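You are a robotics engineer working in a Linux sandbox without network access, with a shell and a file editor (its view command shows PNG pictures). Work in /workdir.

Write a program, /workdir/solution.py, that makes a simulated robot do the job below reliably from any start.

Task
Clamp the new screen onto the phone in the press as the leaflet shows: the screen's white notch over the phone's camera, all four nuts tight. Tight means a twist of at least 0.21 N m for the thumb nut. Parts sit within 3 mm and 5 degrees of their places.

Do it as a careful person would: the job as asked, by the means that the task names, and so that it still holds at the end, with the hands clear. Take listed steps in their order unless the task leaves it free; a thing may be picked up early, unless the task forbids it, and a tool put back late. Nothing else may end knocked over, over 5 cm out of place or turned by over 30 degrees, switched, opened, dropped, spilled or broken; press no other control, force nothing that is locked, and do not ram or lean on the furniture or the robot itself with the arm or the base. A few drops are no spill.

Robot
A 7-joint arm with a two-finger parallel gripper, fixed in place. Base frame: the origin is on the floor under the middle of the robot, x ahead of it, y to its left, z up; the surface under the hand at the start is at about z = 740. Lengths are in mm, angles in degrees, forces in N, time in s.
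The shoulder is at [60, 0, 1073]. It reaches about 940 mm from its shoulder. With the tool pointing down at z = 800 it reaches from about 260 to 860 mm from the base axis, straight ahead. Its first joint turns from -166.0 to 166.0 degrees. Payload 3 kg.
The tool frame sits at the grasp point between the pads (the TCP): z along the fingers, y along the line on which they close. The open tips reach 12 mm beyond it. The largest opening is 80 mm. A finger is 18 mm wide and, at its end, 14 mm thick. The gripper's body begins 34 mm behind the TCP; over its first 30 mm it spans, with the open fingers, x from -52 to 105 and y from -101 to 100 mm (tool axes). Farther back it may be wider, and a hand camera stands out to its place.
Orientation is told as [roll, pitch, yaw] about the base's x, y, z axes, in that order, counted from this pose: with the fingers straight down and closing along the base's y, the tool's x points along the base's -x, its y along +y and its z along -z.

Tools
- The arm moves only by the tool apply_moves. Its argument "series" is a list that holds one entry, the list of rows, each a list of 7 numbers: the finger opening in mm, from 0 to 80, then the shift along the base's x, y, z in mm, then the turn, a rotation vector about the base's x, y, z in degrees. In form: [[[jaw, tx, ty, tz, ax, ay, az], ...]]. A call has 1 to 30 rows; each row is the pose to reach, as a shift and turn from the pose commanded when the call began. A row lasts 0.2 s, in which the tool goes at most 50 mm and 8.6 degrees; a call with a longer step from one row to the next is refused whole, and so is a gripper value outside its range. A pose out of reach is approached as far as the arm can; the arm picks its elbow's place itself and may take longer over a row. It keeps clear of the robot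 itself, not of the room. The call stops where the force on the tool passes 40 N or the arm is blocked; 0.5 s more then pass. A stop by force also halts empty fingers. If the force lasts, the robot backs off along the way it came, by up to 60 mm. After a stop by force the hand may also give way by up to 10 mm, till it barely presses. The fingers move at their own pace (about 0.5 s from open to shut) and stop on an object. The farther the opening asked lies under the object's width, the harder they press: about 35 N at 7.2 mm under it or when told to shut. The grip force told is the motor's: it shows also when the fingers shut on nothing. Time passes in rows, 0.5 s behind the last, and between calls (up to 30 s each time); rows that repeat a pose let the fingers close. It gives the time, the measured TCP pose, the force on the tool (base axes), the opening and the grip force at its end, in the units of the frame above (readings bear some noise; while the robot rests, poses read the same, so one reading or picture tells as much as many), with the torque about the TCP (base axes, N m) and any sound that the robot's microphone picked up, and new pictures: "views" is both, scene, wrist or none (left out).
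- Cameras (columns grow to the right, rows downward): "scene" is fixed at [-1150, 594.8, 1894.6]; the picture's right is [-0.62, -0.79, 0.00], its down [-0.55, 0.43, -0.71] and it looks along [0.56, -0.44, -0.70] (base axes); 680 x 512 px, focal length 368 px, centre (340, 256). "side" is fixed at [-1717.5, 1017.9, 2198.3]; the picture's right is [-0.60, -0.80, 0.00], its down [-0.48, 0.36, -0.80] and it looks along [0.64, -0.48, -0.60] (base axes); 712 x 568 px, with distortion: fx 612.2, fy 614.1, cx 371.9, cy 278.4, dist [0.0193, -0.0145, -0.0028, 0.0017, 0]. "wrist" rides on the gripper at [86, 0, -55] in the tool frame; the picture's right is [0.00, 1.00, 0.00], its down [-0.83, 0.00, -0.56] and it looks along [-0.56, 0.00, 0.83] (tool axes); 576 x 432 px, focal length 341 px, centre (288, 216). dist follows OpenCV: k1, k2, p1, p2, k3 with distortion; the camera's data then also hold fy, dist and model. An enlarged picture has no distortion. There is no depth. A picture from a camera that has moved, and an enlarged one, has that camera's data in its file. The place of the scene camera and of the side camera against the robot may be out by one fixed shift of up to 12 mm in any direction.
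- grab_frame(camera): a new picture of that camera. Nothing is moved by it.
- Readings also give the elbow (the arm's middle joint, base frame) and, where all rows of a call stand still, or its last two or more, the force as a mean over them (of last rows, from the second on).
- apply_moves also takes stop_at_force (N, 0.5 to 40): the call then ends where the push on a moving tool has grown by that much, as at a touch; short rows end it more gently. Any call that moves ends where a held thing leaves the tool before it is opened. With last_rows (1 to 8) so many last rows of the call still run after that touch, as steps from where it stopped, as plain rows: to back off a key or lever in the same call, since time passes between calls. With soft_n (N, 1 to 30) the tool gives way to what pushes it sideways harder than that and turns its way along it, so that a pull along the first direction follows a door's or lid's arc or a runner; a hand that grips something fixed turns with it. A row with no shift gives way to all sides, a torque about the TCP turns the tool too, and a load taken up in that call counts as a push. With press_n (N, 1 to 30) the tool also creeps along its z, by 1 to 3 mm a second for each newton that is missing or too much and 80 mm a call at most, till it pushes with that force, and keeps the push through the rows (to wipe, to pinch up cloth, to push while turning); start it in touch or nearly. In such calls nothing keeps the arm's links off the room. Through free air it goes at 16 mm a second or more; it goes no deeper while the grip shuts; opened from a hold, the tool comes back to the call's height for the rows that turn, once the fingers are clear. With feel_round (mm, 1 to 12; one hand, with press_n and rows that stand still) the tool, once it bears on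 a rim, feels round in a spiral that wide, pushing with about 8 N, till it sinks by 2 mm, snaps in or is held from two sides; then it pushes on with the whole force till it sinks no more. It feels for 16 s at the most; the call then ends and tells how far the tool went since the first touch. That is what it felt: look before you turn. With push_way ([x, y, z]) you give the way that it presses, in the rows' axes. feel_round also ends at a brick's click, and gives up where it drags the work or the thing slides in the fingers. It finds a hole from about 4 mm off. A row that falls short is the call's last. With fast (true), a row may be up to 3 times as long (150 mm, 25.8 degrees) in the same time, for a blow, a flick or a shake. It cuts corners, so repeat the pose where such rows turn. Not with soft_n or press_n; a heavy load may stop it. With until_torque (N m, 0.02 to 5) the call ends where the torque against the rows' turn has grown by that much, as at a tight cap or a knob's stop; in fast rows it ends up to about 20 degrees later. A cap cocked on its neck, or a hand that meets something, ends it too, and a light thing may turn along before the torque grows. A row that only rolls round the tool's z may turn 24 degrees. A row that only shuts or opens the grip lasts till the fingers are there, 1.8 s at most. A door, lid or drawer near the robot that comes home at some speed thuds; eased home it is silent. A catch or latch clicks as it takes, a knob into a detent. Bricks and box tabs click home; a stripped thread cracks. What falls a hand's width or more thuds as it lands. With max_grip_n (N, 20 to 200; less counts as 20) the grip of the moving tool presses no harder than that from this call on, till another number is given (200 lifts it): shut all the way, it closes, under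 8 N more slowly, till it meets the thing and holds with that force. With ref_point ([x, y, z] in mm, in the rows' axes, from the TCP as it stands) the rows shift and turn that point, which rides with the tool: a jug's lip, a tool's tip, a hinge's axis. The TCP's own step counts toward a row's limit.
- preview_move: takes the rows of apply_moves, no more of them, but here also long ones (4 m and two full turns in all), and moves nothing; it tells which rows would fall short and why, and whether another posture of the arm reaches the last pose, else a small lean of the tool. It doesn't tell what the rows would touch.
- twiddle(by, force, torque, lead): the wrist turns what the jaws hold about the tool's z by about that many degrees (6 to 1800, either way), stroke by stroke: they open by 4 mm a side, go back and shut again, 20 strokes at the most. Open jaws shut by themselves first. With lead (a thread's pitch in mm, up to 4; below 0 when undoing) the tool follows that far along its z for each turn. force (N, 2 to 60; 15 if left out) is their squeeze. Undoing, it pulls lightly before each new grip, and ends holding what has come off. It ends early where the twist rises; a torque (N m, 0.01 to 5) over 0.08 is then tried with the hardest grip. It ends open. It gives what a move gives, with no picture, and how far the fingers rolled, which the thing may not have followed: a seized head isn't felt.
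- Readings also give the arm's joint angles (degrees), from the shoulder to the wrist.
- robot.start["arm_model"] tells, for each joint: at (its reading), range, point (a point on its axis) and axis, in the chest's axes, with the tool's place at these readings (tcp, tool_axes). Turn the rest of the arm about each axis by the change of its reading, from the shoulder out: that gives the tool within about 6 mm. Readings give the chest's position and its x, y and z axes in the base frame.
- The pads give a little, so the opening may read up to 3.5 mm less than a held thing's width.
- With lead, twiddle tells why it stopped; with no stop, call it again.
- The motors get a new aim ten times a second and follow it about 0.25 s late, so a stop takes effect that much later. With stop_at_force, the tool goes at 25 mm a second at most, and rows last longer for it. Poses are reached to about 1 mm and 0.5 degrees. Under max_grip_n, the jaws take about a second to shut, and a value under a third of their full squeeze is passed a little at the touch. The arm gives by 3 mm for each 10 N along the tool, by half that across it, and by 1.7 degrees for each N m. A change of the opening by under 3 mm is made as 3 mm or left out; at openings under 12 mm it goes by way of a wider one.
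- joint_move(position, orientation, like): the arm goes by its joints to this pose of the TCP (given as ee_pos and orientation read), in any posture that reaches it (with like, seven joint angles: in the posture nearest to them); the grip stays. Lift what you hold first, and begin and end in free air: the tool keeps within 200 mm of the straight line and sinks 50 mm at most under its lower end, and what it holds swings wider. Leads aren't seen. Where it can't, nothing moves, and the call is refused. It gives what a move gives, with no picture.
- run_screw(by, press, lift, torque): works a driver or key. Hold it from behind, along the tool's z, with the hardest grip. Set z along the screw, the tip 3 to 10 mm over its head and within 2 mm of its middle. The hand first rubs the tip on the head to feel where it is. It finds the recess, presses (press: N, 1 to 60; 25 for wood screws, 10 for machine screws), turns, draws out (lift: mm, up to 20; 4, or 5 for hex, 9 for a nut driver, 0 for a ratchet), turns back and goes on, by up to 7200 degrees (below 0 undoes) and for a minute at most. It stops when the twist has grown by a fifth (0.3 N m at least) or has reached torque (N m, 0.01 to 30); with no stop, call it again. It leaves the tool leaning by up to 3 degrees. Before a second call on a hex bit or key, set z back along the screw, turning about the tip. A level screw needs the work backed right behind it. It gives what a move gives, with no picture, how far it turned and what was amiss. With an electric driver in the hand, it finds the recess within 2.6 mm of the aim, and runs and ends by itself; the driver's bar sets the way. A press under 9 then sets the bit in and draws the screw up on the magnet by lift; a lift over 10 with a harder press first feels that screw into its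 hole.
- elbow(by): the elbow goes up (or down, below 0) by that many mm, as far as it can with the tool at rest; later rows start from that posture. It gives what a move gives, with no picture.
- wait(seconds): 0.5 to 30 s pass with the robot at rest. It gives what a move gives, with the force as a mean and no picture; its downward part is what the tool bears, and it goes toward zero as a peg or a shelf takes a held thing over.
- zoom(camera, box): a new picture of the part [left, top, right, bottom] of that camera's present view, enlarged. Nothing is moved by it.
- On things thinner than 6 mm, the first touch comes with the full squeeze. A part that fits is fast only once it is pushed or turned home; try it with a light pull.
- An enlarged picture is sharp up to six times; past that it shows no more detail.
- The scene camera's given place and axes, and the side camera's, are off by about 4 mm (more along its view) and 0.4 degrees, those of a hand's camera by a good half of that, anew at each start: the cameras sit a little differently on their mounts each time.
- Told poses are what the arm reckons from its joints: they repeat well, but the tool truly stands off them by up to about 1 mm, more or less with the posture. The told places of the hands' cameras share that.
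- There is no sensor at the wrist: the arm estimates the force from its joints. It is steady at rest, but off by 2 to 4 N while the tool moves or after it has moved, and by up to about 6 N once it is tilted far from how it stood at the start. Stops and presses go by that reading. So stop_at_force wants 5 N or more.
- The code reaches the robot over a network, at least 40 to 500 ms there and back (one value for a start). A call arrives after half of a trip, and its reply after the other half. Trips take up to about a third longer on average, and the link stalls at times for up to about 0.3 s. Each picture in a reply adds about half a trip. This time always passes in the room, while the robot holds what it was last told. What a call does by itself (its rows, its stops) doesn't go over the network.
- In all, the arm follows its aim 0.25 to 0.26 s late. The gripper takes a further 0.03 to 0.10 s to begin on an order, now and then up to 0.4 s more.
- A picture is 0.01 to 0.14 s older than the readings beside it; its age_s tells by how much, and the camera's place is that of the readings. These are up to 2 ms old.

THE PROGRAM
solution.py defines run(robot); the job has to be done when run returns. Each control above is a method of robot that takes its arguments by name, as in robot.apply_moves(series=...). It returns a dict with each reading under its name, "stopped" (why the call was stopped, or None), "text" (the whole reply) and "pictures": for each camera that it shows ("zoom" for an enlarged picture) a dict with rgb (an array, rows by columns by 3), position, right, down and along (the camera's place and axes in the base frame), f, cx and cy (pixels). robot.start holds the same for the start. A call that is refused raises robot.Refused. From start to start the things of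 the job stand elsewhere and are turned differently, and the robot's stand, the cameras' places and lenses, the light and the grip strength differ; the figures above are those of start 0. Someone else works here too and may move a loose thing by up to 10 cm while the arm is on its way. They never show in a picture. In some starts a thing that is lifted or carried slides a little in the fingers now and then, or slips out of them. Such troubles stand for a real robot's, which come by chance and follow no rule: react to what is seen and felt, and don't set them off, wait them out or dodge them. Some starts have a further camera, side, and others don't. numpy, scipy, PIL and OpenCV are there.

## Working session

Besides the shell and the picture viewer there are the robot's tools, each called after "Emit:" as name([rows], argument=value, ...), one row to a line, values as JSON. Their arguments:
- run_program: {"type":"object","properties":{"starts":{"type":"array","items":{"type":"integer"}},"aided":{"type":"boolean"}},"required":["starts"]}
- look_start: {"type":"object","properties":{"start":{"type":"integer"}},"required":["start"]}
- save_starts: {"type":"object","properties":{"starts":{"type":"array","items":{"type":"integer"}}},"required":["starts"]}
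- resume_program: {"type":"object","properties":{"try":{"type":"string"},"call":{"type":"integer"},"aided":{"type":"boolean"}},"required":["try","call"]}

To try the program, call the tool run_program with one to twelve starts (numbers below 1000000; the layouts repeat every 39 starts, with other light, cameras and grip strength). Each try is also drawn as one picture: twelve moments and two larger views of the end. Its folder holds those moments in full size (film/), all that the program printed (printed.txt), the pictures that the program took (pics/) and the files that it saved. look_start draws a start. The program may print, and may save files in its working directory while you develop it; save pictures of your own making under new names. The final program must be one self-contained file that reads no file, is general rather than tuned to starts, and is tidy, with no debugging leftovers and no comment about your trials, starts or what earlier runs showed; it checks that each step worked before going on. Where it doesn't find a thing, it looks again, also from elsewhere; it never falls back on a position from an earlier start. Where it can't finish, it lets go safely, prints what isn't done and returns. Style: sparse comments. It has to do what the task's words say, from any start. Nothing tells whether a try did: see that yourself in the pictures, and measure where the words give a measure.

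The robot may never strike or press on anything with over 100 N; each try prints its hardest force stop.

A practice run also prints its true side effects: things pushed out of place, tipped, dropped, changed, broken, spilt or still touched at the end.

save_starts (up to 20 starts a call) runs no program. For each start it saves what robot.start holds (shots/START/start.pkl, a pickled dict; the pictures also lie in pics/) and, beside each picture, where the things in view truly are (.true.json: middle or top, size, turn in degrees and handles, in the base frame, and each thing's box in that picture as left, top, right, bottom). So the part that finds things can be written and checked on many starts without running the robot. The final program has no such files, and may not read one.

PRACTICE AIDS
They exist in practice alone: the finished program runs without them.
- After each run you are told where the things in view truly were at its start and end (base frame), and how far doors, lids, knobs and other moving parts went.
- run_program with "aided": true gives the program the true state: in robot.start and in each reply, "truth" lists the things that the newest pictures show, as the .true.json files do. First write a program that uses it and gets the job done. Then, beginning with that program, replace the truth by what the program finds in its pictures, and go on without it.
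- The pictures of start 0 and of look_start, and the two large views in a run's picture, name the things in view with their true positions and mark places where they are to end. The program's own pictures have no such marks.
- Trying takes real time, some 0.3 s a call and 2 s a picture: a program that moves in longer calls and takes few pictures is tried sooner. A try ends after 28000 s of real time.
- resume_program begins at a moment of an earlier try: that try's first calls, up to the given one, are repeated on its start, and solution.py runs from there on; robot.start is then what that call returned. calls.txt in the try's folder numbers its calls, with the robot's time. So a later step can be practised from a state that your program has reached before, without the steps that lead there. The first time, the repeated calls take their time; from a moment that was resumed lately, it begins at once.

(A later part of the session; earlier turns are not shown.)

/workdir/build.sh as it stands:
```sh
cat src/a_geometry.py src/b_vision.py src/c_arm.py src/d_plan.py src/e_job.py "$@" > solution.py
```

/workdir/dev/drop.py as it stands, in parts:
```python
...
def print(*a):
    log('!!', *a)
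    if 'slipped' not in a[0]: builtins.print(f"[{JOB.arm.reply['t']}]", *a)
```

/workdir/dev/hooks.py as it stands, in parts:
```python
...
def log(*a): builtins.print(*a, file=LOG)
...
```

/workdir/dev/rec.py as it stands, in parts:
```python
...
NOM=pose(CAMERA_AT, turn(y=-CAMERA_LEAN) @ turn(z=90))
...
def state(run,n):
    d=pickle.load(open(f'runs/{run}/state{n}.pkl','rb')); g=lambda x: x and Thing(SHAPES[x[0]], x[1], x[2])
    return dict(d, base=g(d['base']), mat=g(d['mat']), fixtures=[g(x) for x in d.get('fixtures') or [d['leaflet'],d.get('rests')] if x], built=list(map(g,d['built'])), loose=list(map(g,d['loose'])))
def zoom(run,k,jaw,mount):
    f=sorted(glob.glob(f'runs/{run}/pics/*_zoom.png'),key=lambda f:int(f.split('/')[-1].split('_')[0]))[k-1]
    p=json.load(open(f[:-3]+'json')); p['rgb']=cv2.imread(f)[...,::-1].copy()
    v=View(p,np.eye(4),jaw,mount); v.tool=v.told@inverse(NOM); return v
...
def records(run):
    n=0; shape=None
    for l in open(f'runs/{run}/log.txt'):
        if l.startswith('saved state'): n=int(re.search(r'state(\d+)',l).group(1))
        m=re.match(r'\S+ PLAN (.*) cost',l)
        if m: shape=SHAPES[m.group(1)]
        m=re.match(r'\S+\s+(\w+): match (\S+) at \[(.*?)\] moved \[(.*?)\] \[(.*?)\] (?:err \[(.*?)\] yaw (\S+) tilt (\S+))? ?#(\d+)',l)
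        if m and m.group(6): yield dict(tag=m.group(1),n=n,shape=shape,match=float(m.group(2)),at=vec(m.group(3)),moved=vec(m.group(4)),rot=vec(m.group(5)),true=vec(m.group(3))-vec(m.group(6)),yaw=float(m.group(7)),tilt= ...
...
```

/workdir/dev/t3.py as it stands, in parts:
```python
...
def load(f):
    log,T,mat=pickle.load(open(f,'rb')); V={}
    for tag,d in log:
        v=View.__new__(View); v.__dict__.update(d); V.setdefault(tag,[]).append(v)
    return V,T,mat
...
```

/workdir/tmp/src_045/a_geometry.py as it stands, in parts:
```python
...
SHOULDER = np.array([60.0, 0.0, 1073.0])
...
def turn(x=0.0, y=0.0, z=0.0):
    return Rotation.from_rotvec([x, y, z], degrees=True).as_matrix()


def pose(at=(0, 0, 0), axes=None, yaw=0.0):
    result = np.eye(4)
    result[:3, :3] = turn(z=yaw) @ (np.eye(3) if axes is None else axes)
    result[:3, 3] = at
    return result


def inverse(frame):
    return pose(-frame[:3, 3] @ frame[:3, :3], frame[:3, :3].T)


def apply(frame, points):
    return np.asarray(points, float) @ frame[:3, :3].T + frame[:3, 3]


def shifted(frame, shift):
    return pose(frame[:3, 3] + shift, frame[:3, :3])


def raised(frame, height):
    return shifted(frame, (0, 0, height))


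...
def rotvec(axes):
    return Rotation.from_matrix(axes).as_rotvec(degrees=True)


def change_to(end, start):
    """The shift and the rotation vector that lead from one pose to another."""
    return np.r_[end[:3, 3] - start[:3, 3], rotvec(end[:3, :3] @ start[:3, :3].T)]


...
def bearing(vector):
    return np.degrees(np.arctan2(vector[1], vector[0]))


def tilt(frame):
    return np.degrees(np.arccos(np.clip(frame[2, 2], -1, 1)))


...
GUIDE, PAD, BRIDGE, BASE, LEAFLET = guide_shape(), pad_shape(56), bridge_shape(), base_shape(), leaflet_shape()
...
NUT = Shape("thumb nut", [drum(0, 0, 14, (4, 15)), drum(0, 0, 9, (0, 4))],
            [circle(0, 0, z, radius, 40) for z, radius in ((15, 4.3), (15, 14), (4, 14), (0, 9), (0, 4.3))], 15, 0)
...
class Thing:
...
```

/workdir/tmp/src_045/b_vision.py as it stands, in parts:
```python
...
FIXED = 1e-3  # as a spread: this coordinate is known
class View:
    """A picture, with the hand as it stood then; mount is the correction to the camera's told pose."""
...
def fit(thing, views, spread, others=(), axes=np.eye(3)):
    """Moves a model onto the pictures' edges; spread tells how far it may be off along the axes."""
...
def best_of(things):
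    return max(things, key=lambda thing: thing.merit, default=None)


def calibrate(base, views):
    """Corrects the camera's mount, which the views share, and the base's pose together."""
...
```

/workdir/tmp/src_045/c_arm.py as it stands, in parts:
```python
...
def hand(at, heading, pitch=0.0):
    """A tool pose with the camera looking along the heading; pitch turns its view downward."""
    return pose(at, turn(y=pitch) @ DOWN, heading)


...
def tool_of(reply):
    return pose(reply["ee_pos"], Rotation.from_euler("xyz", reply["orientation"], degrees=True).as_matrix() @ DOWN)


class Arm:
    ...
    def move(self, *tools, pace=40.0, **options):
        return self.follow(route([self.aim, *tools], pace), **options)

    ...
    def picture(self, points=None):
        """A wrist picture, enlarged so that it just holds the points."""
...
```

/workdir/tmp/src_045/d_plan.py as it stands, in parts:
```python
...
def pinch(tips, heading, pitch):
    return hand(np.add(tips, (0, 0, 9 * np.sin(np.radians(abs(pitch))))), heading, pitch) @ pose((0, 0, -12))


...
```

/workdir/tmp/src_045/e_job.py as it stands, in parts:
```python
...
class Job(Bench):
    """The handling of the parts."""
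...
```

View /workdir/tmp/v1.png

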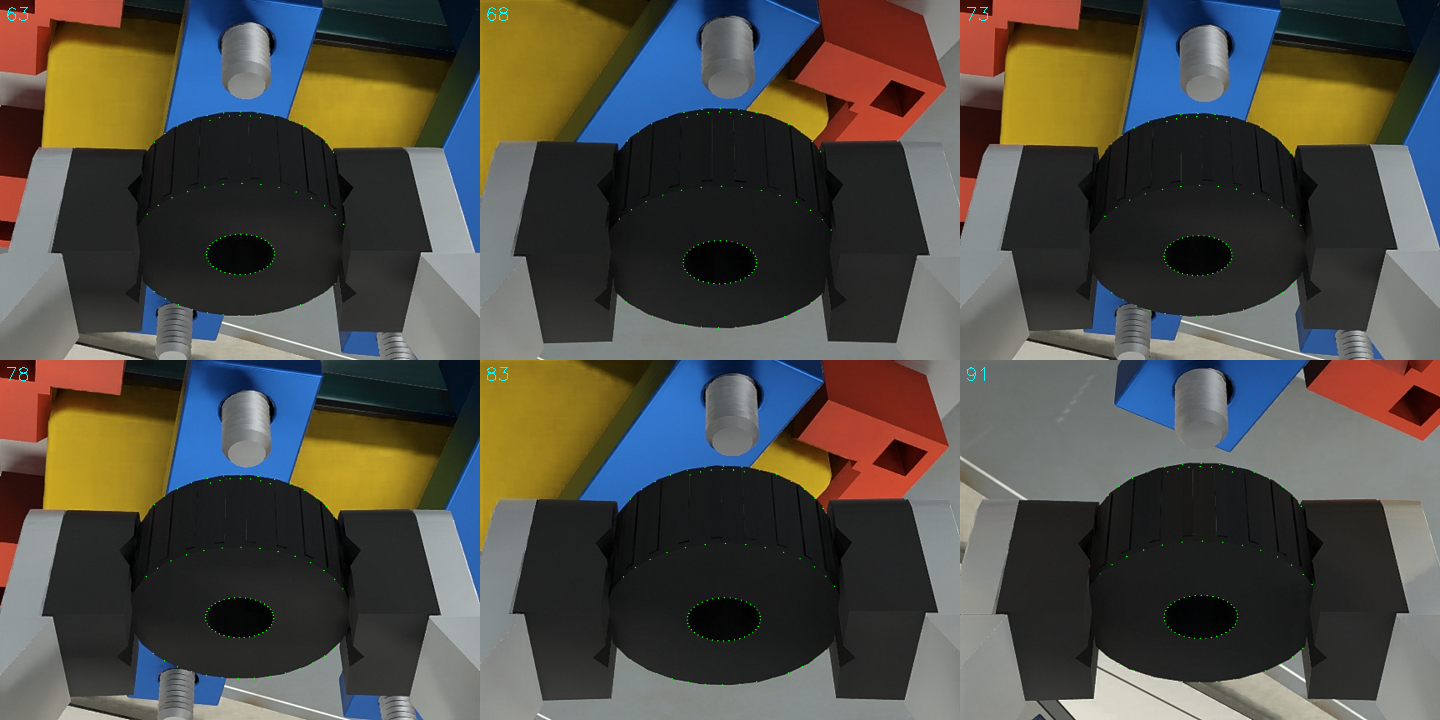

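```bash
cd /workdir && cat > dev/x3.py <<'EOF'
exec(open('dev/rec.py').read())
allv=[]
for f in sorted(glob.glob('runs/03[457]_*/log.txt')+glob.glob('runs/046_*/log.txt')):
    run=f.split('/')[1]
    pics=sorted(glob.glob(f'runs/{run}/pics/*_zoom.json'),key=lambda f:int(f.split('/')[-1].split('_')[0]))
    R=list(records(run)); out=[]
    def tool(k):
        p=json.load(open(pics[k-1])); ax=np.array([p['right'],p['down'],p['along']]).T
        return pose(p['position'],Rotation.from_matrix(ax).as_matrix())@inverse(NOM)
    for a,b,c in zip(R,R[1:],R[2:]):
        if b['tag']=='held' and b['shape'] is NUT and a['tag']=='hover' and c['tag']=='base':
            T=tool(b['k']); H=tool(a['k'])
            m=apply(inverse(T),b['at'])
            out.append(np.r_[m, b['moved']@T[:3,:3], (b['at']-b['true'])@T[:3,:3], (a['at']-a['true'])@H[:3,:3]])
    if out:
        o=np.array(out); allv.append(o)
        print(run,len(o),'x',o[:,0],'y %.2f z %.2f'%tuple(o[:,1:3].mean(0)),'moved',o[:,3:6].mean(0),'helderr',o[:,6:9].mean(0),'hovererr',o[:,9:].mean(0), 'rej',open(f).read().count('nut has moved'))
o=np.vstack(allv); print(np.median(o,0)); print(o.std(0))
EOF
python3 dev/x3.py
```

```text
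034_start14 5 x [1.46 0.71 1.32 0.97 2.2 ] y -0.01 z 8.32 moved [ 0.49 -1.11 -0.23] helderr [-0.12 -0.78 -0.73] hovererr [-0.46 -0.54 -1.3 ] rej 1
034_start17 4 x [1.33 1.1  0.6  0.48] y 0.04 z 7.02 moved [-0.18  0.2  -0.36] helderr [-0.35  0.27 -1.14] hovererr [-0.03  0.38 -1.59] rej 0
034_start18 4 x [0.84 0.5  0.69 1.2 ] y 0.35 z 7.38 moved [-0.23  1.43 -0.45] helderr [-0.53  2.5  -0.79] hovererr [-0.13  2.3  -1.  ] rej 0
034_start20 4 x [1.89 1.96 1.34 0.78] y 0.77 z 7.44 moved [-0.14  0.65 -0.65] helderr [-0.6   0.91 -1.78] hovererr [-0.77  1.49 -1.78] rej 0
034_start21 4 x [ 0.15 -0.08 -0.1   0.06] y 0.16 z 7.85 moved [ 0.31 -0.26  0.15] helderr [ 1.38 -0.46 -1.11] hovererr [ 1.18 -1.35 -1.65] rej 0
034_start25 4 x [1.23 1.23 0.77 1.16] y -0.08 z 7.52 moved [-0.27 -0.   -0.09] helderr [-1.55  0.02 -1.04] hovererr [-1.48  0.11 -1.37] rej 0
035_start13 4 x [ 0.4  -0.6  -0.08  0.24] y -0.09 z 6.83 moved [ 0.13  0.17 -0.72] helderr [ 0.55 -0.09 -1.35] hovererr [ 0.5 -0.4 -1. ] rej 0
035_start15 4 x [0.84 0.85 0.04 0.36] y 0.08 z 7.82 moved [ 0.1  -0.7   0.02] helderr [-0.06 -0.88 -0.51] hovererr [-0.37 -0.69 -1.01] rej 0
035_start16 4 x [-0.44 -0.   -0.35  0.28] y 0.06 z 8.09 moved [-0.77  0.8   0.07] helderr [-1.4   0.43 -1.26] hovererr [-0.95  0.51 -1.73] rej 0
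035_start19 4 x [0.35 0.05 0.23 0.62] y 0.21 z 7.73 moved [ 0.44 -0.77  0.18] helderr [-0.46 -0.54 -0.73] hovererr [-0.76 -0.49 -1.29] rej 0
035_start23 4 x [2.15 1.67 2.17 2.19] y 0.15 z 6.95 moved [ 0.78 -0.63 -0.95] helderr [-0.58 -2.02 -0.68] hovererr [-0.93 -1.28 -0.53] rej 0
035_start24 5 x [0.91 1.55 0.51 0.54 0.54] y -0.18 z 6.90 moved [ 1.03 -0.72 -0.59] helderr [ 0.27 -0.9  -0.61] hovererr [-0.2  -1.26 -0.48] rej 1
035_start26 4 x [-0.21 -0.26 -0.2  -0.15] y -0.10 z 8.44 moved [0.01 0.12 0.75] helderr [ 1.21  0.22 -0.24] hovererr [ 1.38 -0.26 -0.89] rej 0
035_start27 4 x [1.15 1.14 1.27 0.89] y -0.01 z 7.35 moved [-0.26  0.28 -0.36] helderr [-0.74  0.13 -1.43] hovererr [-0.37  0.51 -1.77] rej 0
035_start28 4 x [-0.13 -0.35  0.07 -0.2 ] y 0.34 z 7.34 moved [ 0.1   1.04 -0.35] helderr [ 0.86  1.28 -0.98] hovererr [ 0.72  0.69 -1.18] rej 0
035_start5 5 x [2.   0.58 2.13 1.33 2.19] y -0.05 z 7.56 moved [ 0.37 -0.57 -0.23] helderr [-0.61 -0.51 -1.6 ] hovererr [-1.02 -0.17 -1.79] rej 1
035_start7 4 x [1.59 1.76 1.92 1.18] y 0.26 z 7.10 moved [ 0.36  0.18 -0.6 ] helderr [-0.66  0.2  -2.08] hovererr [-0.94  0.74 -1.7 ] rej 0
035_start9 4 x [ 0.01 -0.55 -0.72 -0.65] y 0.05 z 7.49 moved [ 0.03  0.55 -0.34] helderr [ 0.12  1.34 -1.42] hovererr [ 0.3   0.82 -1.3 ] rej 0
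037_start118 4 x [-0.14 -0.62  0.47 -0.34] y -0.19 z 6.97 moved [ 0.55 -0.72 -0.33] helderr [ 1.31 -1.89 -0.95] hovererr [ 0.58 -2.19 -1.3 ] rej 0
037_start123 4 x [ 0.16  0.    0.78 -0.1 ] y 0.32 z 7.14 moved [ 0.38 -0.14 -0.29] helderr [ 0.68  0.26 -1.51] hovererr [ 0.02 -0.34 -1.78] rej 0
037_start19 4 x [0.74 0.64 0.32 1.06] y 0.25 z 7.75 moved [ 0.74 -0.39  0.09] helderr [ 0.05 -0.53 -0.97] hovererr [-0.81 -0.68 -1.39] rej 0
037_start26 4 x [-0.63 -0.83 -0.39 -0.48] y -0.16 z 8.59 moved [-0.16  0.01  1.07] helderr [ 1.43 -0.19 -0.5 ] hovererr [ 1.57  0.04 -0.92] rej 0
046_start394 5 x [1.12 1.16 1.33 0.21 1.69] y -0.13 z 7.51 moved [ 0.78 -0.96 -0.5 ] helderr [-0.82 -1.54 -0.79] hovererr [-1.62 -1.09 -1.09] rej 1
046_start415 4 x [ 0.33  0.06 -0.62 -0.09] y 0.14 z 7.73 moved [-0.25  1.31 -0.35] helderr [-0.29  1.02 -1.34] hovererr [ 0.07  0.89 -1.43] rej 0
[ 0.54  0.05  7.48  0.17 -0.06 -0.3  -0.21 -0.1  -1.01 -0.31 -0.19 -1.33]
[0.8  0.22 0.73 0.53 0.76 0.69 0.86 1.06 0.51 0.89 1.03 0.39]
```

```bash
cd /workdir && cat > dev/x2.py <<'EOF'
exec(open('dev/rec.py').read())
S=state('046_start394',9)
run='045_start394'
mount=np.eye(4); base=Thing(BASE,S['base'].pose.copy())
views=[zoom(run,k,80,mount) for k in range(6,11)]
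base=fit(base,views,(3,3,2,FIXED,FIXED,2)); calibrate(base,views)
rng=np.random.default_rng(1)
for k in (58,68,83,122):
  v=zoom(run,k,27.2,mount); views=[v]; axes=v.tool[:3,:3]
  for i in range(6):
    guess=Thing(NUT,shifted(v.tool@inverse(pinch((0,0,2.5),0,0)),rng.normal(size=3)*(0.8,0.8,0.4)))
    seen = best_of(fit(guess, views, spread, axes=axes) for spread in ((1,) * 6, (2, 2, 2, 3, 3, 3)))
    lower = [Thing(guess.shape, raised(guess.pose, -drop)) for drop in (4, 8, 12)]
    slid = best_of(fit(thing, views, (1.5, 1, 2.5, 1.5, lean, 1.5), axes=axes) for thing, lean in product(lower, (3, 8)))
    s = fit(slid if slid.match > seen.match + 0.04 else seen, views, (1,) * 6, axes=axes)
    tool=inverse(s.pose)@v.tool
    print(k,round(seen.match,2),round(slid.match,2),round(s.match,2),(inverse(v.tool)@s.pose)[:3,3],round(tilt(s.pose),1),round(tilt(tool),1))
EOF
python3 dev/x2.py; sed -n '/ 1247.8 /,/ 1278.8 /p' runs/045_start394/calls.txt | tr '\n' ';'; grep "saved state9" runs/046_start394/log.txt; cat dev/h4.py | head -30
```

```text
58 0.91 0.91 0.91 [ 0.71 -0.55 15.09] 0.1 179.6
58 0.91 0.91 0.91 [ 0.71 -0.55 15.09] 0.1 179.6
58 0.91 0.91 0.91 [ 0.71 -0.55 15.09] 0.1 179.6
58 0.91 0.91 0.91 [ 0.72 -0.55 15.09] 0.1 179.6
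58 0.91 0.91 0.91 [ 0.72 -0.55 15.09] 0.1 179.6
58 0.91 0.91 0.91 [ 0.71 -0.56 15.09] 0.1 179.6
68 0.93 0.93 0.93 [ 0.44 -0.54 15.03] 0.1 179.8
68 0.93 0.93 0.93 [ 0.43 -0.54 15.04] 0.1 179.8
68 0.93 0.93 0.93 [ 0.47 -0.54 15.02] 0.1 179.8
68 0.93 0.92 0.93 [ 0.44 -0.54 15.04] 0.1 179.8
68 0.93 0.93 0.93 [ 0.45 -0.54 15.03] 0.1 179.8
68 0.93 0.92 0.93 [ 0.43 -0.54 15.04] 0.1 179.8
83 0.91 0.91 0.91 [ 0.63 -0.63 14.96] 0.5 179.7
83 0.92 0.91 0.91 [ 0.62 -0.63 14.97] 0.5 179.7
83 0.92 0.91 0.91 [ 0.62 -0.63 14.97] 0.5 179.7
83 0.91 0.91 0.91 [ 0.6  -0.63 14.98] 0.5 179.7
83 0.91 0.91 0.91 [ 0.6  -0.63 14.98] 0.5 179.7
83 0.91 0.91 0.91 [ 0.59 -0.63 14.98] 0.5 179.7
122 0.96 0.96 0.96 [-0.6  -0.61 14.67] 0.2 179.8
122 0.97 0.96 0.96 [-0.6  -0.61 14.68] 0.2 179.8
122 0.96 0.96 0.96 [-0.63 -0.61 14.69] 0.2 179.8
122 0.96 0.96 0.96 [-0.62 -0.61 14.69] 0.2 179.8
122 0.96 0.96 0.96 [-0.64 -0.61 14.7 ] 0.2 179.8
122 0.96 0.94 0.96 [-0.64 -0.61 14.7 ] 0.2 179.8
533 1247.8 s zoom;534 1249.0 s apply_moves;535 1251.2 s apply_moves;536 1252.8 s apply_moves;537 1254.0 s apply_moves;538 1255.4 s apply_moves;539 1256.8 s preview_move;540 1259.6 s apply_moves;541 1259.7 s zoom;542 1260.0 s zoom;543 1261.7 s preview_move;544 1263.7 s apply_moves;545 1263.8 s zoom;546 1267.0 s apply_moves;547 1268.7 s apply_moves;548 1270.1 s apply_moves;549 1271.5 s apply_moves;550 1271.6 s preview_move;551 1274.2 s apply_moves;552 1274.5 s zoom;553 1276.1 s preview_move;554 1278.5 s apply_moves;555 1278.8 s zoom;saved state9.pkl 416.6

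def run(robot):
    job=Job(robot); arm=job.arm
    job.set_mat(next(job.likely_mats()))
    p=apply(job.mat.pose,(0,-150,0)); arm.jaw=0.0
    t=pinch(p,bearing(p-SHOULDER),0)
    arm.move(raised(t,200)); arm.move(raised(t,40)); arm.move(raised(t,2),pace=5.0,stop_at_force=9); arm.press(8); note('pressed',t)
    arm.move(shifted(arm.aim,job.mat.pose[:3,0]*40),pace=4.0,press_n=8,push_way=[0,0,-1],stop_at_force=15); note('drawn',t)
    log(arm.reply['text'][:600])
    arm.rise(900)
```

Emit:
save_starts(starts=[394])

```text
shots/394: start.pkl, pics/000_scene.true.json, pics/000_wrist.true.json, pics/000_side.true.json
```

```bash
cd /workdir && cat > dev/x4.py <<'EOF'
exec(open('dev/rec.py').read())
s=pickle.load(open('shots/394/start.pkl','rb'))
T=tool_of(s); v=View(s['pictures']['wrist'],T,80)
M=inverse(T)@v.told
print('told mount',M[:3,3],rotvec(M[:3,:3]@NOM[:3,:3].T))
S=state('046_start394',9)
run='045_start394'
mount=np.eye(4); base=Thing(BASE,S['base'].pose.copy())
views=[zoom(run,k,80,mount) for k in range(6,11)]
base=fit(base,views,(3,3,2,FIXED,FIXED,2)); calibrate(base,views)
for r,m,ks in ((run,mount,(58,63,68,73,78,83,91,96,104,109,117,122,127,132)),('046_start394',S['mount'],(78,83))):
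  for k in ks:
    v=zoom(r,k,27.2,m); v.tool=v.told@inverse(M)
    g=Thing(NUT,v.tool@inverse(pinch((0,0,2.5),0,0)))
    s=fit(g,[v],(2,2,2,2,2,2),axes=v.tool[:3,:3]); s=fit(s,[v],(1,)*6,axes=v.tool[:3,:3])
    t=inverse(s.pose)@v.tool
    print(r,k,round(s.match,2),(inverse(v.tool)@s.pose)[:3,3],round(np.hypot(*t[:2,3]),2),round(tilt(t),1))
EOF
python3 dev/x4.py
```

```text
told mount [ 84.7    0.05 -55.75] [ 0.03 -0.05 -0.03]
045_start394 58 0.91 [-0.64 -0.5  14.26] 0.73 179.5
045_start394 63 0.91 [ 0.52 -0.48 13.87] 0.75 179.8
045_start394 68 0.93 [-0.92 -0.48 14.2 ] 1.04 179.8
045_start394 73 0.94 [-0.28 -0.55 13.89] 0.57 179.8
045_start394 78 0.93 [-0.02 -0.35 14.24] 0.56 179.2
045_start394 83 0.91 [-0.74 -0.58 14.14] 0.87 179.7
045_start394 91 0.92 [ 0.1  -0.49 14.03] 0.52 179.7
045_start394 96 0.9 [-0.64 -0.63 13.93] 0.74 179.3
045_start394 104 0.93 [-0.46 -0.49 14.09] 0.67 179.8
045_start394 109 0.93 [-1.1  -0.48 13.96] 1.15 179.7
045_start394 117 0.93 [-0.54 -0.52 14.1 ] 0.86 179.4
045_start394 122 0.96 [-1.98 -0.55 13.86] 2.03 179.8
045_start394 127 0.9 [ 0.06 -0.55 13.97] 0.52 179.6
045_start394 132 0.86 [-0.67 -0.58 13.56] 0.75 179.4
046_start394 78 0.94 [-0.02  0.04 14.39] 0.16 179.2
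046_start394 83 0.93 [-1.12  0.03 13.88] 1.16 179.6
```

```bash
cd /workdir && cat > dev/h10.py <<'EOF'

def run(robot):
    job=Job(robot); arm=job.arm
    s=robot.start
    M=inverse(tool_of(s))@View(s['pictures']['wrist'],arm.tool,80).told
    home=arm.tool.copy(); out=bearing(home[:3,3]-SHOULDER)
    for k,(d,h) in enumerate((((60,-80,-60),40),((-40,120,-100),-20),((100,60,-120),70),((0,-100,-100),10),((50,50,-110),100),((50,50,-60),100))):
        arm.move(hand(home[:3,3]+d,out+h),pace=22.0)
        a=arm.tool.copy(); v=arm.picture(); b=v.told@inverse(M)
        v=arm.picture(); b2=v.told@inverse(M)
        c=tool_of(robot.wait(seconds=1)); v=arm.picture(); e=v.told@inverse(M)
        builtins.print('pic-read',change_to(b,a),'pic2-read',change_to(b2,a),'wait-read',change_to(c,a),'pic3-wait',change_to(e,c),'read-aim',change_to(a,arm.aim))
EOF
sh build.sh dev/hooks.py dev/h10.py
```

```text
(no output)
```

Emit:
run_program(starts=[394,415], aided=true)

```text
start 394: the program ran to its end; ended at 30 s after 30 calls; force stops 0; side effects: none; picture: runs/048_start394/film.png
truly, at the start (base frame, mm): press base middle [308.0, 515.0, 773.0], turned 152.0 degrees; corner guide middle [-79.0, 628.0, 756.0], turned -53.0 degrees; corner guide middle [49.0, 660.0, 756.0], turned -42.0 degrees; corner guide middle [89.0, 720.0, 756.0], turned -34.0 degrees; corner guide middle [7.0, 709.0, 756.0], turned -19.0 degrees; screenless phone middle [205.0, 693.0, 750.0], turned -41.0 degrees; new screen middle [131.0, 619.0, 755.0], turned -45.0 degrees; rubber press pad middle [593.0, 349.0, 751.0], turned 93.0 degrees; clamp bridge middle [243.0, 334.0, 762.0], turned -11.0 degrees; clamp bridge middle [633.0, 241.0, 762.0], turned -30.0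 degrees; thumb nut middle [499.0, 83.0, 753.0], turned -160.0 degrees; thumb nut middle [512.0, 178.0, 753.0], turned -7.0 degrees; thumb nut middle [542.0, 259.0, 753.0], turned 104.0 degrees; thumb nut middle [431.0, 169.0, 753.0], turned -39.0 degrees; grey work mat middle [283.0, 467.0, 747.0], turned -45.0 degrees
truly, at the end (base frame, mm): press base middle [308.0, 515.0, 773.0], turned 152.0 degrees; corner guide middle [-79.0, 628.0, 756.0], turned -53.0 degrees; corner guide middle [49.0, 660.0, 756.0], turned -42.0 degrees; corner guide middle [89.0, 720.0, 756.0], turned -34.0 degrees; corner guide middle [7.0, 709.0, 756.0], turned -19.0 degrees; screenless phone middle [205.0, 693.0, 750.0], turned -41.0 degrees; new screen middle [131.0, 619.0, 755.0], turned -45.0 degrees; rubber press pad middle [593.0, 349.0, 751.0], turned 93.0 degrees; clamp bridge middle [243.0, 334.0, 762.0], turned -11.0 degrees; clamp bridge middle [633.0, 241.0, 762.0], turned -30.0 degrees; thumb nut middle [512.0, 178.0, 753.0], turned -7.0 degrees; thumb nut middle [542.0, 259.0, 753.0], turned 104.0 degrees; thumb nut middle [431.0, 169.0, 753.0], turned -39.0 degrees; grey work mat middle [283.0, 467.0, 747.0], turned -45.0 degrees; screen press leaflet middle [468.0, 705.0, 873.0], turned -42.0 degrees
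pic-read [ 1.55 -0.84 -0.24 -0.07  0.01 -0.09] pic2-read [ 1.63 -0.82 -0.25 -0.08  0.01 -0.15] wait-read [ 0.   0.   0.1  0.   0.  -0.2] pic3-wait [ 1.59 -0.79 -0.26 -0.09  0.02 -0.  ] read-aim [ 0.17  0.08  0.34  0.23 -0.08  0.11]
pic-read [ 0.41 -0.93  0.16  0.01  0.01  0.05] pic2-read [ 0.47 -0.98  0.28  0.04  0.02  0.08] wait-read [ 0.2  -0.1   0.2   0.14  0.03  0.1 ] pic3-wait [ 0.43 -0.94  0.09 -0.09  0.    0.01] read-aim [ 0.09  0.09 -0.51 -0.09  0.17 -0.23]
pic-read [ 1.89 -0.45 -0.32 -0.1   0.02 -0.1 ] pic2-read [ 1.43 -0.5  -0.33 -0.11  0.01 -0.15] wait-read [-0.5  0.4  0.3 -0.  -0.  -0.2] pic3-wait [ 1.78 -0.75 -0.54 -0.1  -0.    0.02] read-aim [0.43 0.   0.09 0.03 0.19 0.12]
pic-read [ 0.74 -1.33  0.54  0.05 -0.08 -0.09] pic2-read [ 0.86 -1.26  0.39  0.02 -0.07 -0.03] wait-read [ 0.1   0.    0.5   0.09 -0.11 -0.  ] pic3-wait [ 0.87 -1.17 -0.04 -0.09  0.05  0.02] read-aim [-0.17  0.   -0.42  0.    0.   -0.05]
pic-read [ 2.03 -0.21 -0.3  -0.1  -0.06 -0.07] pic2-read [ 1.95 -0.23 -0.22 -0.07 -0.08 -0.1 ] wait-read [-0.2 -0.2  0.1  0.   0.  -0.1] pic3-wait [ 2.16 -0.08 -0.22 -0.06 -0.08 -0.03] read-aim [-0.17  0.34 -0.08 -0.01 -0.08  0.03]
pic-read [ 2.16 -0.19 -0.33 -0.04 -0.09 -0.02] pic2-read [ 2.16 -0.19 -0.43 -0.05 -0.09 -0.02] wait-read [ 0.1  0.  -0.4  0.   0.   0. ] pic3-wait [ 2.06 -0.2  -0.13 -0.06 -0.08 -0.02] read-aim [-0.34  0.17  0.68 -0.01 -0.08 -0.05]

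start 415: the program ran to its end; ended at 29 s after 30 calls; force stops 0; side effects: none; picture: runs/048_start415/film.png
truly, at the start (base frame, mm): press base middle [249.0, 419.0, 773.0], turned -19.0 degrees; corner guide middle [103.0, 718.0, 756.0], turned -62.0 degrees; corner guide middle [-36.0, 736.0, 756.0], turned 76.0 degrees; corner guide middle [7.0, 711.0, 756.0], turned -18.0 degrees; corner guide middle [-78.0, 669.0, 756.0], turned 45.0 degrees; screenless phone middle [158.0, 762.0, 750.0], turned -57.0 degrees; new screen middle [131.0, 619.0, 755.0], turned -45.0 degrees; rubber press pad middle [576.0, 362.0, 751.0], turned 22.0 degrees; clamp bridge middle [314.0, 272.0, 762.0], turned -35.0 degrees; clamp bridge middle [435.0, 272.0, 762.0], turned -48.0 degrees; thumb nut middle [419.0, 330.0, 753.0], turned -118.0 degrees; thumb nut middle [479.0, 209.0, 753.0], turned 44.0 degrees; thumb nut middle [619.0, 253.0, 753.0], turned -172.0 degrees; thumb nut middle [393.0, 174.0, 753.0], turned -166.0 degrees; grey work mat middle [283.0, 467.0, 747.0], turned -45.0 degrees
truly, at the end (base frame, mm): press base middle [249.0, 419.0, 773.0], turned -19.0 degrees; corner guide middle [103.0, 718.0, 756.0], turned -62.0 degrees; corner guide middle [-36.0, 736.0, 756.0], turned 76.0 degrees; corner guide middle [7.0, 711.0, 756.0], turned -18.0 degrees; corner guide middle [-78.0, 669.0, 756.0], turned 45.0 degrees; screenless phone middle [158.0, 762.0, 750.0], turned -57.0 degrees; new screen middle [131.0, 619.0, 755.0], turned -45.0 degrees; rubber press pad middle [576.0, 362.0, 751.0], turned 22.0 degrees; clamp bridge middle [314.0, 272.0, 762.0], turned -35.0 degrees; clamp bridge middle [435.0, 272.0, 762.0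], turned -48.0 degrees; thumb nut middle [419.0, 330.0, 753.0], turned -118.0 degrees; thumb nut middle [479.0, 209.0, 753.0], turned 44.0 degrees; thumb nut middle [619.0, 253.0, 753.0], turned -172.0 degrees; thumb nut middle [393.0, 174.0, 753.0], turned -166.0 degrees; grey work mat middle [283.0, 467.0, 747.0], turned -45.0 degrees; screen press leaflet middle [545.0, 677.0, 873.0], turned -46.0 degrees
pic-read [-0.81  0.69  0.54  0.16 -0.02 -0.03] pic2-read [-0.87  0.78  0.53  0.15 -0.01 -0.07] wait-read [ 0.2  -0.1   0.2   0.01  0.1  -0.1 ] pic3-wait [-1.2   0.86  0.41  0.13 -0.11 -0.01] read-aim [ 0.08  0.25 -0.42 -0.18 -0.07  0.08]
pic-read [ 0.26  0.43  0.03  0.01 -0.05  0.01] pic2-read [ 0.34  0.3   0.14  0.05 -0.04  0.04] wait-read [ 0.2  -0.2   0.1   0.09  0.04  0.1 ] pic3-wait [ 0.21  0.38  0.15 -0.02 -0.08 -0.02] read-aim [-0.6  -0.08 -0.09 -0.2  -0.18  0.08]
pic-read [-1.26  1.02  0.05  0.11 -0.15 -0.07] pic2-read [-1.27  1.06  0.14  0.11 -0.18 -0.12] wait-read [-0.2   0.1   0.1   0.04 -0.09 -0.2 ] pic3-wait [-1.16  1.01  0.13  0.07 -0.1   0.  ] read-aim [ 0.51  0.25 -0.42 -0.04  0.08  0.08]
pic-read [-0.29  0.93 -0.05 -0.03 -0.09  0.02] pic2-read [-0.26  1.05  0.   -0.05 -0.07  0.07] wait-read [ 0.1   0.3   0.   -0.08  0.06  0.1 ] pic3-wait [-0.33  0.77 -0.04  0.01 -0.11  0.01] read-aim [ 0.   -0.08  0.08  0.14 -0.1  -0.  ]
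pic-read [-1.69  0.66  0.15  0.21 -0.11 -0.03] pic2-read [-1.64  0.64  0.06  0.23 -0.11 -0.08] wait-read [-0.1  -0.1   0.    0.08 -0.06 -0.1 ] pic3-wait [-1.58  0.72  0.16  0.16 -0.07 -0.03] read-aim [-0.17 -0.08 -0.17  0.07 -0.05 -0.  ]
pic-read [-1.9   0.31 -0.13  0.17 -0.06 -0.02] pic2-read [-1.91  0.3  -0.22  0.16 -0.05 -0.02] wait-read [ 0.   0.  -0.3  0.   0.   0. ] pic3-wait [-1.92  0.39 -0.02  0.16 -0.05 -0.01] read-aim [-0.17  0.    0.17  0.14 -0.1  -0.09]
```

```bash
cd /workdir && cat > dev/x5.py <<'EOF'
exec(open('dev/rec.py').read())
for f in sorted(glob.glob('shots/*/start.pkl'),key=lambda f:int(f.split('/')[1])):
    s=pickle.load(open(f,'rb')); T=tool_of(s); v=View(s['pictures']['wrist'],T,80); M=inverse(T)@v.told
    print(f.split('/')[1],s['orientation'],s['ee_pos'],M[:3,3],rotvec(M[:3,:3]@NOM[:3,:3].T),s['chest position'] if 'chest position' in s else '', round(v.focus,1))
print(s['pictures']['wrist']['position'],s['pictures']['wrist']['along'])
EOF
python3 dev/x5.py
cat > dev/h10.py <<'EOF'

def run(robot):
    job=Job(robot); arm=job.arm
    rng=np.random.default_rng(0); data=[]
    for k in range(16):
        out=rng.uniform(-20,80); r=rng.uniform(380,620)
        at=SHOULDER*(1,1,0)+turn(z=out)@(r,0,0)+(0,0,rng.uniform(1080,1150))
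        arm.move(hand(at,out+rng.uniform(-70,160),rng.uniform(-25,25)),pace=30.0)
        v=arm.picture(np.array([at+(0,0,-300)]))
        data.append((arm.tool.copy(),v.told,arm.reply['joint angles']))
    pickle.dump(data,open('data.pkl','wb'))
EOF
sh build.sh dev/hooks.py dev/h10.py
```

```text
0 [-0.1, 0.0, 0.1] [434.3, 169.1, 1076.3] [ 84.8   -0.65 -55.9 ] [-0.1   0.    0.12] [0.1, 0.2, 1073.0] 341.0
1 [0.0, 0.0, 0.0] [492.8, 191.7, 1036.5] [ 86.2  -0.6 -55.5] [ 0.03 -0.06  0.08] [-0.1, 0.1, 1073.0] 341.0
2 [0.0, 0.0, 0.0] [151.9, 436.9, 1045.3] [ 86.6  -0.2 -56.1] [-0.08 -0.11 -0.04] [0.0, -0.1, 1073.0] 341.0
3 [0.0, 0.0, 0.0] [465.7, 135.9, 1047.9] [ 85.9  -1.  -55.9] [-0.02 -0.11  0.04] [0.1, 0.1, 1073.1] 341.0
4 [0.0, 0.0, 0.0] [135.8, 379.9, 1075.9] [ 84.9  -0.8 -55.6] [0.06 0.   0.07] [-0.1, -0.0, 1073.2] 341.0
5 [0.0, 0.0, 0.0] [408.7, 382.6, 1010.2] [ 84.7   0.5 -55.8] [-0.02 -0.02 -0.01] [0.0, -0.0, 1073.2] 341.0
6 [-0.1, -0.1, 0.0] [414.7, 54.2, 1067.6] [ 86.6    0.5  -55.55] [ 0.08 -0.01 -0.06] [-0.1, 0.1, 1073.0] 341.0
7 [0.0, 0.0, 0.0] [321.6, 439.9, 1088.5] [ 85.5   0.9 -55.8] [-0.07  0.02 -0.06] [-0.0, 0.1, 1072.9] 341.0
8 [0.0, 0.0, 0.0] [187.4, 408.9, 1022.3] [ 87.   0. -56.] [ 0.01 -0.01  0.04] [0.0, -0.1, 1073.1] 341.0
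9 [0.0, 0.0, 0.0] [318.3, 432.9, 1066.4] [ 86.4  -0.5 -55.9] [ 0.04 -0.07 -0.03] [0.1, 0.1, 1073.0] 341.0
10 [0.0, 0.0, 0.0] [379.4, 165.0, 1092.4] [ 85.    0.6 -55.8] [ 0.02 -0.02  0.01] [-0.0, -0.2, 1072.9] 341.0
11 [0.0, 0.0, 0.0] [425.4, 268.6, 1055.5] [ 85.1   1.2 -55.6] [-0.03 -0.08 -0.03] [0.0, 0.0, 1073.0] 341.0
12 [0.0, 0.1, 0.0] [154.1, 388.7, 1027.6] [ 85.1    0.9  -55.35] [ 0.12 -0.08  0.08] [-0.2, -0.1, 1072.9] 341.0
13 [0.0, 0.0, 0.0] [23.1, 437.2, 1063.9] [ 86.2  -0.3 -55.7] [0.02 0.03 0.09] [0.2, 0.0, 1073.0] 341.0
14 [0.0, 0.0, 0.0] [377.3, 304.8, 997.0] [ 84.6   0.6 -56. ] [ 0.09 -0.   -0.08] [-0.0, 0.0, 1072.8] 341.0
15 [0.0, 0.0, 0.0] [428.4, 145.8, 1029.2] [ 85.5  -0.8 -55.4] [-0.03 -0.    0.01] [0.1, -0.0, 1073.0] 341.0
16 [0.0, -0.1, 0.0] [423.2, 106.0, 1039.5] [ 86.7    0.6  -55.75] [ 0.05 -0.12 -0.05] [-0.0, 0.0, 1073.1] 341.0
17 [0.0, 0.0, 0.0] [477.1, -86.4, 1009.9] [ 84.9   0.4 -55.5] [-0.05  0.01 -0.02] [0.1, 0.1, 1073.0] 341.0
18 [0.0, 0.0, 0.1] [-28.1, 487.6, 1051.6] [ 86.2    0.35 -55.7 ] [ 0.04 -0.06 -0.01] [0.1, -0.1, 1073.0] 341.0
19 [0.0, 0.0, 0.0] [445.8, -154.9, 1082.8] [ 85.6  -0.9 -55.5] [-0.01 -0.11  0.  ] [-0.2, 0.0, 1073.0] 341.0
20 [0.0, 0.0, 0.0] [163.2, 497.6, 1072.4] [ 85.3   0.5 -56. ] [-0.06 -0.02 -0.06] [0.0, -0.0, 1073.0] 341.0
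21 [-0.1, 0.1, -0.1] [423.9, 235.3, 995.6] [ 85.5   -1.25 -55.85] [-0.05 -0.12 -0.01] [0.0, -0.1, 1073.1] 341.0
22 [0.0, 0.0, 0.0] [210.4, 364.5, 994.9] [ 85.3  -0.9 -55.9] [0.01 0.12 0.1 ] [-0.1, 0.2, 1072.8] 341.0
23 [0.0, 0.1, -0.1] [386.8, 154.6, 1040.8] [ 84.8    0.25 -55.65] [-0.13 -0.03  0.08] [-0.2, -0.1, 1072.9] 341.0
24 [0.0, 0.0, 0.0] [47.8, 400.2, 1050.3] [ 85.1  -0.8 -55.4] [-0.01 -0.07  0.04] [-0.1, 0.0, 1073.1] 341.0
25 [0.1, 0.0, 0.0] [-93.5, 476.5, 1065.1] [ 86.1   0.6 -55.6] [-0.03 -0.19  0.02] [-0.0, -0.0, 1072.8] 341.0
26 [0.0, 0.0, 0.0] [482.5, -93.1, 1040.5] [ 86.6  -0.3 -55.6] [-0.01  0.07 -0.03] [0.0, -0.1, 1072.9] 341.0
27 [0.0, 0.0, 0.0] [348.4, -160.7, 1036.4] [ 85.1   1.  -55.7] [ 0.03 -0.04  0.  ] [0.1, 0.0, 1073.0] 341.0
28 [0.0, 0.1, 0.1] [466.1, 33.1, 1015.8] [ 86.3   -0.35 -55.55] [-0.05 -0.06  0.06] [-0.1, -0.0, 1073.0] 341.0
394 [0.2, -0.1, -0.1] [173.2, 436.6, 1081.6] [ 84.7    0.05 -55.75] [ 0.03 -0.05 -0.03] [0.2, 0.0, 1073.0] 341.0
[  88.4  436.6 1137.2] [ 0.56  0.   -0.83]
```

Emit:
run_program(starts=[394,415,0,19], aided=true)

```text
start 394: the program ran to its end; ended at 55 s after 32 calls; force stops 2, the hardest at 40 N; side effects: none; picture: runs/049_start394/film.png
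truly, at the start (base frame, mm): press base middle [308.0, 515.0, 773.0], turned 152.0 degrees; corner guide middle [-79.0, 628.0, 756.0], turned -53.0 degrees; corner guide middle [49.0, 660.0, 756.0], turned -42.0 degrees; corner guide middle [89.0, 720.0, 756.0], turned -34.0 degrees; corner guide middle [7.0, 709.0, 756.0], turned -19.0 degrees; screenless phone middle [205.0, 693.0, 750.0], turned -41.0 degrees; new screen middle [131.0, 619.0, 755.0], turned -45.0 degrees; rubber press pad middle [593.0, 349.0, 751.0], turned 93.0 degrees; clamp bridge middle [243.0, 334.0, 762.0], turned -11.0 degrees; clamp bridge middle [633.0, 241.0, 762.0], turned -30.0 degrees; thumb nut middle [499.0, 83.0, 753.0], turned -160.0 degrees; thumb nut middle [512.0, 178.0, 753.0], turned -7.0 degrees; thumb nut middle [542.0, 259.0, 753.0], turned 104.0 degrees; thumb nut middle [431.0, 169.0, 753.0], turned -39.0 degrees; grey work mat middle [283.0, 467.0, 747.0], turned -45.0 degrees
truly, at the end (base frame, mm): press base middle [308.0, 515.0, 773.0], turned 152.0 degrees; corner guide middle [-79.0, 628.0, 756.0], turned -53.0 degrees; corner guide middle [49.0, 660.0, 756.0], turned -42.0 degrees; corner guide middle [89.0, 720.0, 756.0], turned -34.0 degrees; corner guide middle [7.0, 709.0, 756.0], turned -19.0 degrees; screenless phone middle [205.0, 693.0, 750.0], turned -41.0 degrees; new screen middle [131.0, 619.0, 755.0], turned -45.0 degrees; rubber press pad middle [593.0, 349.0, 751.0], turned 93.0 degrees; clamp bridge middle [243.0, 334.0, 762.0], turned -11.0 degrees; clamp bridge middle [633.0, 241.0, 762.0], turned -30.0 degrees; thumb nut middle [499.0, 83.0, 753.0], turned -160.0 degrees; thumb nut middle [512.0, 178.0, 753.0], turned -7.0 degrees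; thumb nut middle [542.0, 259.0, 753.0], turned 104.0 degrees; thumb nut middle [431.0, 169.0, 753.0], turned -39.0 degrees

start 415: the program ran to its end; ended at 54 s after 32 calls; force stops 2, the hardest at 40 N; side effects: none; picture: runs/049_start415/film.png
truly, at the start (base frame, mm): press base middle [249.0, 419.0, 773.0], turned -19.0 degrees; corner guide middle [103.0, 718.0, 756.0], turned -62.0 degrees; corner guide middle [-36.0, 736.0, 756.0], turned 76.0 degrees; corner guide middle [7.0, 711.0, 756.0], turned -18.0 degrees; corner guide middle [-78.0, 669.0, 756.0], turned 45.0 degrees; screenless phone middle [158.0, 762.0, 750.0], turned -57.0 degrees; new screen middle [131.0, 619.0, 755.0], turned -45.0 degrees; rubber press pad middle [576.0, 362.0, 751.0], turned 22.0 degrees; clamp bridge middle [314.0, 272.0, 762.0], turned -35.0 degrees; clamp bridge middle [435.0, 272.0, 762.0], turned -48.0 degrees; thumb nut middle [419.0, 330.0, 753.0], turned -118.0 degrees; thumb nut middle [479.0, 209.0, 753.0], turned 44.0 degrees; thumb nut middle [619.0, 253.0, 753.0], turned -172.0 degrees; thumb nut middle [393.0, 174.0, 753.0], turned -166.0 degrees; grey work mat middle [283.0, 467.0, 747.0], turned -45.0 degrees
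truly, at the end (base frame, mm): press base middle [249.0, 419.0, 773.0], turned -19.0 degrees; corner guide middle [103.0, 718.0, 756.0], turned -62.0 degrees; corner guide middle [-36.0, 736.0, 756.0], turned 76.0 degrees; corner guide middle [7.0, 711.0, 756.0], turned -18.0 degrees; corner guide middle [-78.0, 669.0, 756.0], turned 45.0 degrees; screenless phone middle [158.0, 762.0, 750.0], turned -57.0 degrees; new screen middle [131.0, 619.0, 755.0], turned -45.0 degrees; rubber press pad middle [576.0, 362.0, 751.0], turned 22.0 degrees; clamp bridge middle [314.0, 272.0, 762.0], turned -35.0 degrees; clamp bridge middle [435.0, 272.0, 762.0], turned -48.0 degrees; thumb nut middle [419.0, 330.0, 753.0], turned -118.0 degrees; thumb nut middle [479.0, 209.0, 753.0], turned 44.0 degrees; thumb nut middle [619.0, 253.0, 753.0], turned -172.0 degrees; thumb nut middle [393.0, 174.0, 753.0], turned -166.0 degrees

start 0: the program ran to its end; ended at 59 s after 32 calls; force stops 0; side effects: none; picture: runs/049_start0/film.png
truly, at the start (base frame, mm): press base middle [291.0, 439.0, 773.0], turned -151.0 degrees; corner guide middle [30.0, 546.0, 756.0], turned 138.0 degrees; corner guide middle [59.0, 614.0, 756.0], turned -9.0 degrees; corner guide middle [115.0, 663.0, 756.0], turned 156.0 degrees; corner guide middle [-16.0, 508.0, 753.0], turned 1.0 degrees; screenless phone middle [238.0, 689.0, 750.0], turned -50.0 degrees; new screen middle [166.0, 583.0, 755.0], turned -45.0 degrees; rubber press pad middle [626.0, 260.0, 751.0], turned -156.0 degrees; clamp bridge middle [396.0, 337.0, 762.0], turned 130.0 degrees; clamp bridge middle [514.0, 21.0, 759.0], turned -96.0 degrees; thumb nut middle [540.0, 123.0, 753.0], turned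 91.0 degrees; thumb nut middle [407.0, 189.0, 753.0], turned 40.0 degrees; thumb nut middle [670.0, 187.0, 753.0], turned 55.0 degrees; thumb nut middle [470.0, 288.0, 753.0], turned -86.0 degrees; grey work mat middle [318.0, 431.0, 747.0], turned -45.0 degrees
truly, at the end (base frame, mm): press base middle [291.0, 439.0, 773.0], turned -151.0 degrees; corner guide middle [30.0, 546.0, 756.0], turned 138.0 degrees; corner guide middle [59.0, 614.0, 756.0], turned -9.0 degrees; corner guide middle [115.0, 663.0, 756.0], turned 156.0 degrees; corner guide middle [-16.0, 508.0, 753.0], turned 1.0 degrees; screenless phone middle [238.0, 689.0, 750.0], turned -50.0 degrees; new screen middle [166.0, 583.0, 755.0], turned -45.0 degrees; rubber press pad middle [626.0, 260.0, 751.0], turned -156.0 degrees; clamp bridge middle [396.0, 337.0, 762.0], turned 130.0 degrees; clamp bridge middle [514.0, 21.0, 759.0], turned -96.0 degrees; thumb nut middle [540.0, 123.0, 753.0], turned 91.0 degrees; thumb nut middle [407.0, 189.0, 753.0], turned 40.0 degrees; thumb nut middle [670.0, 187.0, 753.0], turned 55.0 degrees; thumb nut middle [470.0, 288.0, 753.0], turned -86.0 degrees

start 19: the program ran to its end; ended at 55 s after 32 calls; force stops 0; side effects: none; picture: runs/049_start19/film.png
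truly, at the start (base frame, mm): press base middle [479.0, 270.0, 773.0], turned 105.0 degrees; corner guide middle [299.0, 424.0, 754.0], turned 16.0 degrees; corner guide middle [520.0, 545.0, 756.0], turned 48.0 degrees; corner guide middle [408.0, 546.0, 756.0], turned 105.0 degrees; corner guide middle [307.0, 644.0, 756.0], turned 75.0 degrees; screenless phone middle [585.0, 445.0, 750.0], turned -86.0 degrees; new screen middle [480.0, 445.0, 755.0], turned -90.0 degrees; rubber press pad middle [623.0, -46.0, 751.0], turned 13.0 degrees; clamp bridge middle [388.0, 45.0, 762.0], turned 76.0 degrees; clamp bridge middle [466.0, -8.0, 762.0], turned -92.0 degrees; thumb nut middle [496.0, -138.0, 753.0], turned -109.0 degrees; thumb nut middle [417.0, -117.0, 753.0], turned 138.0 degrees; thumb nut middle [598.0, -141.0, 753.0], turned -161.0 degrees; thumb nut middle [331.0, -150.0, 753.0], turned 39.0 degrees
truly, at the end (base frame, mm): press base middle [479.0, 270.0, 773.0], turned 105.0 degrees; corner guide middle [299.0, 424.0, 754.0], turned 16.0 degrees; corner guide middle [520.0, 545.0, 756.0], turned 48.0 degrees; corner guide middle [408.0, 546.0, 756.0], turned 105.0 degrees; corner guide middle [307.0, 644.0, 756.0], turned 75.0 degrees; screenless phone middle [585.0, 445.0, 750.0], turned -86.0 degrees; new screen middle [480.0, 445.0, 755.0], turned -90.0 degrees; rubber press pad middle [623.0, -46.0, 751.0], turned 13.0 degrees; clamp bridge middle [388.0, 45.0, 762.0], turned 76.0 degrees; clamp bridge middle [466.0, -8.0, 762.0], turned -92.0 degrees; thumb nut middle [496.0, -138.0, 753.0], turned -109.0 degrees; thumb nut middle [417.0, -117.0, 753.0], turned 138.0 degrees; thumb nut middle [598.0, -141.0, 753.0], turned -161.0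 degrees; thumb nut middle [331.0, -150.0, 753.0], turned 39.0 degrees; screen press leaflet middle [803.0, 181.0, 873.0], turned -90.0 degrees; grey work mat middle [480.0, 230.0, 747.0], turned -90.0 degrees
```

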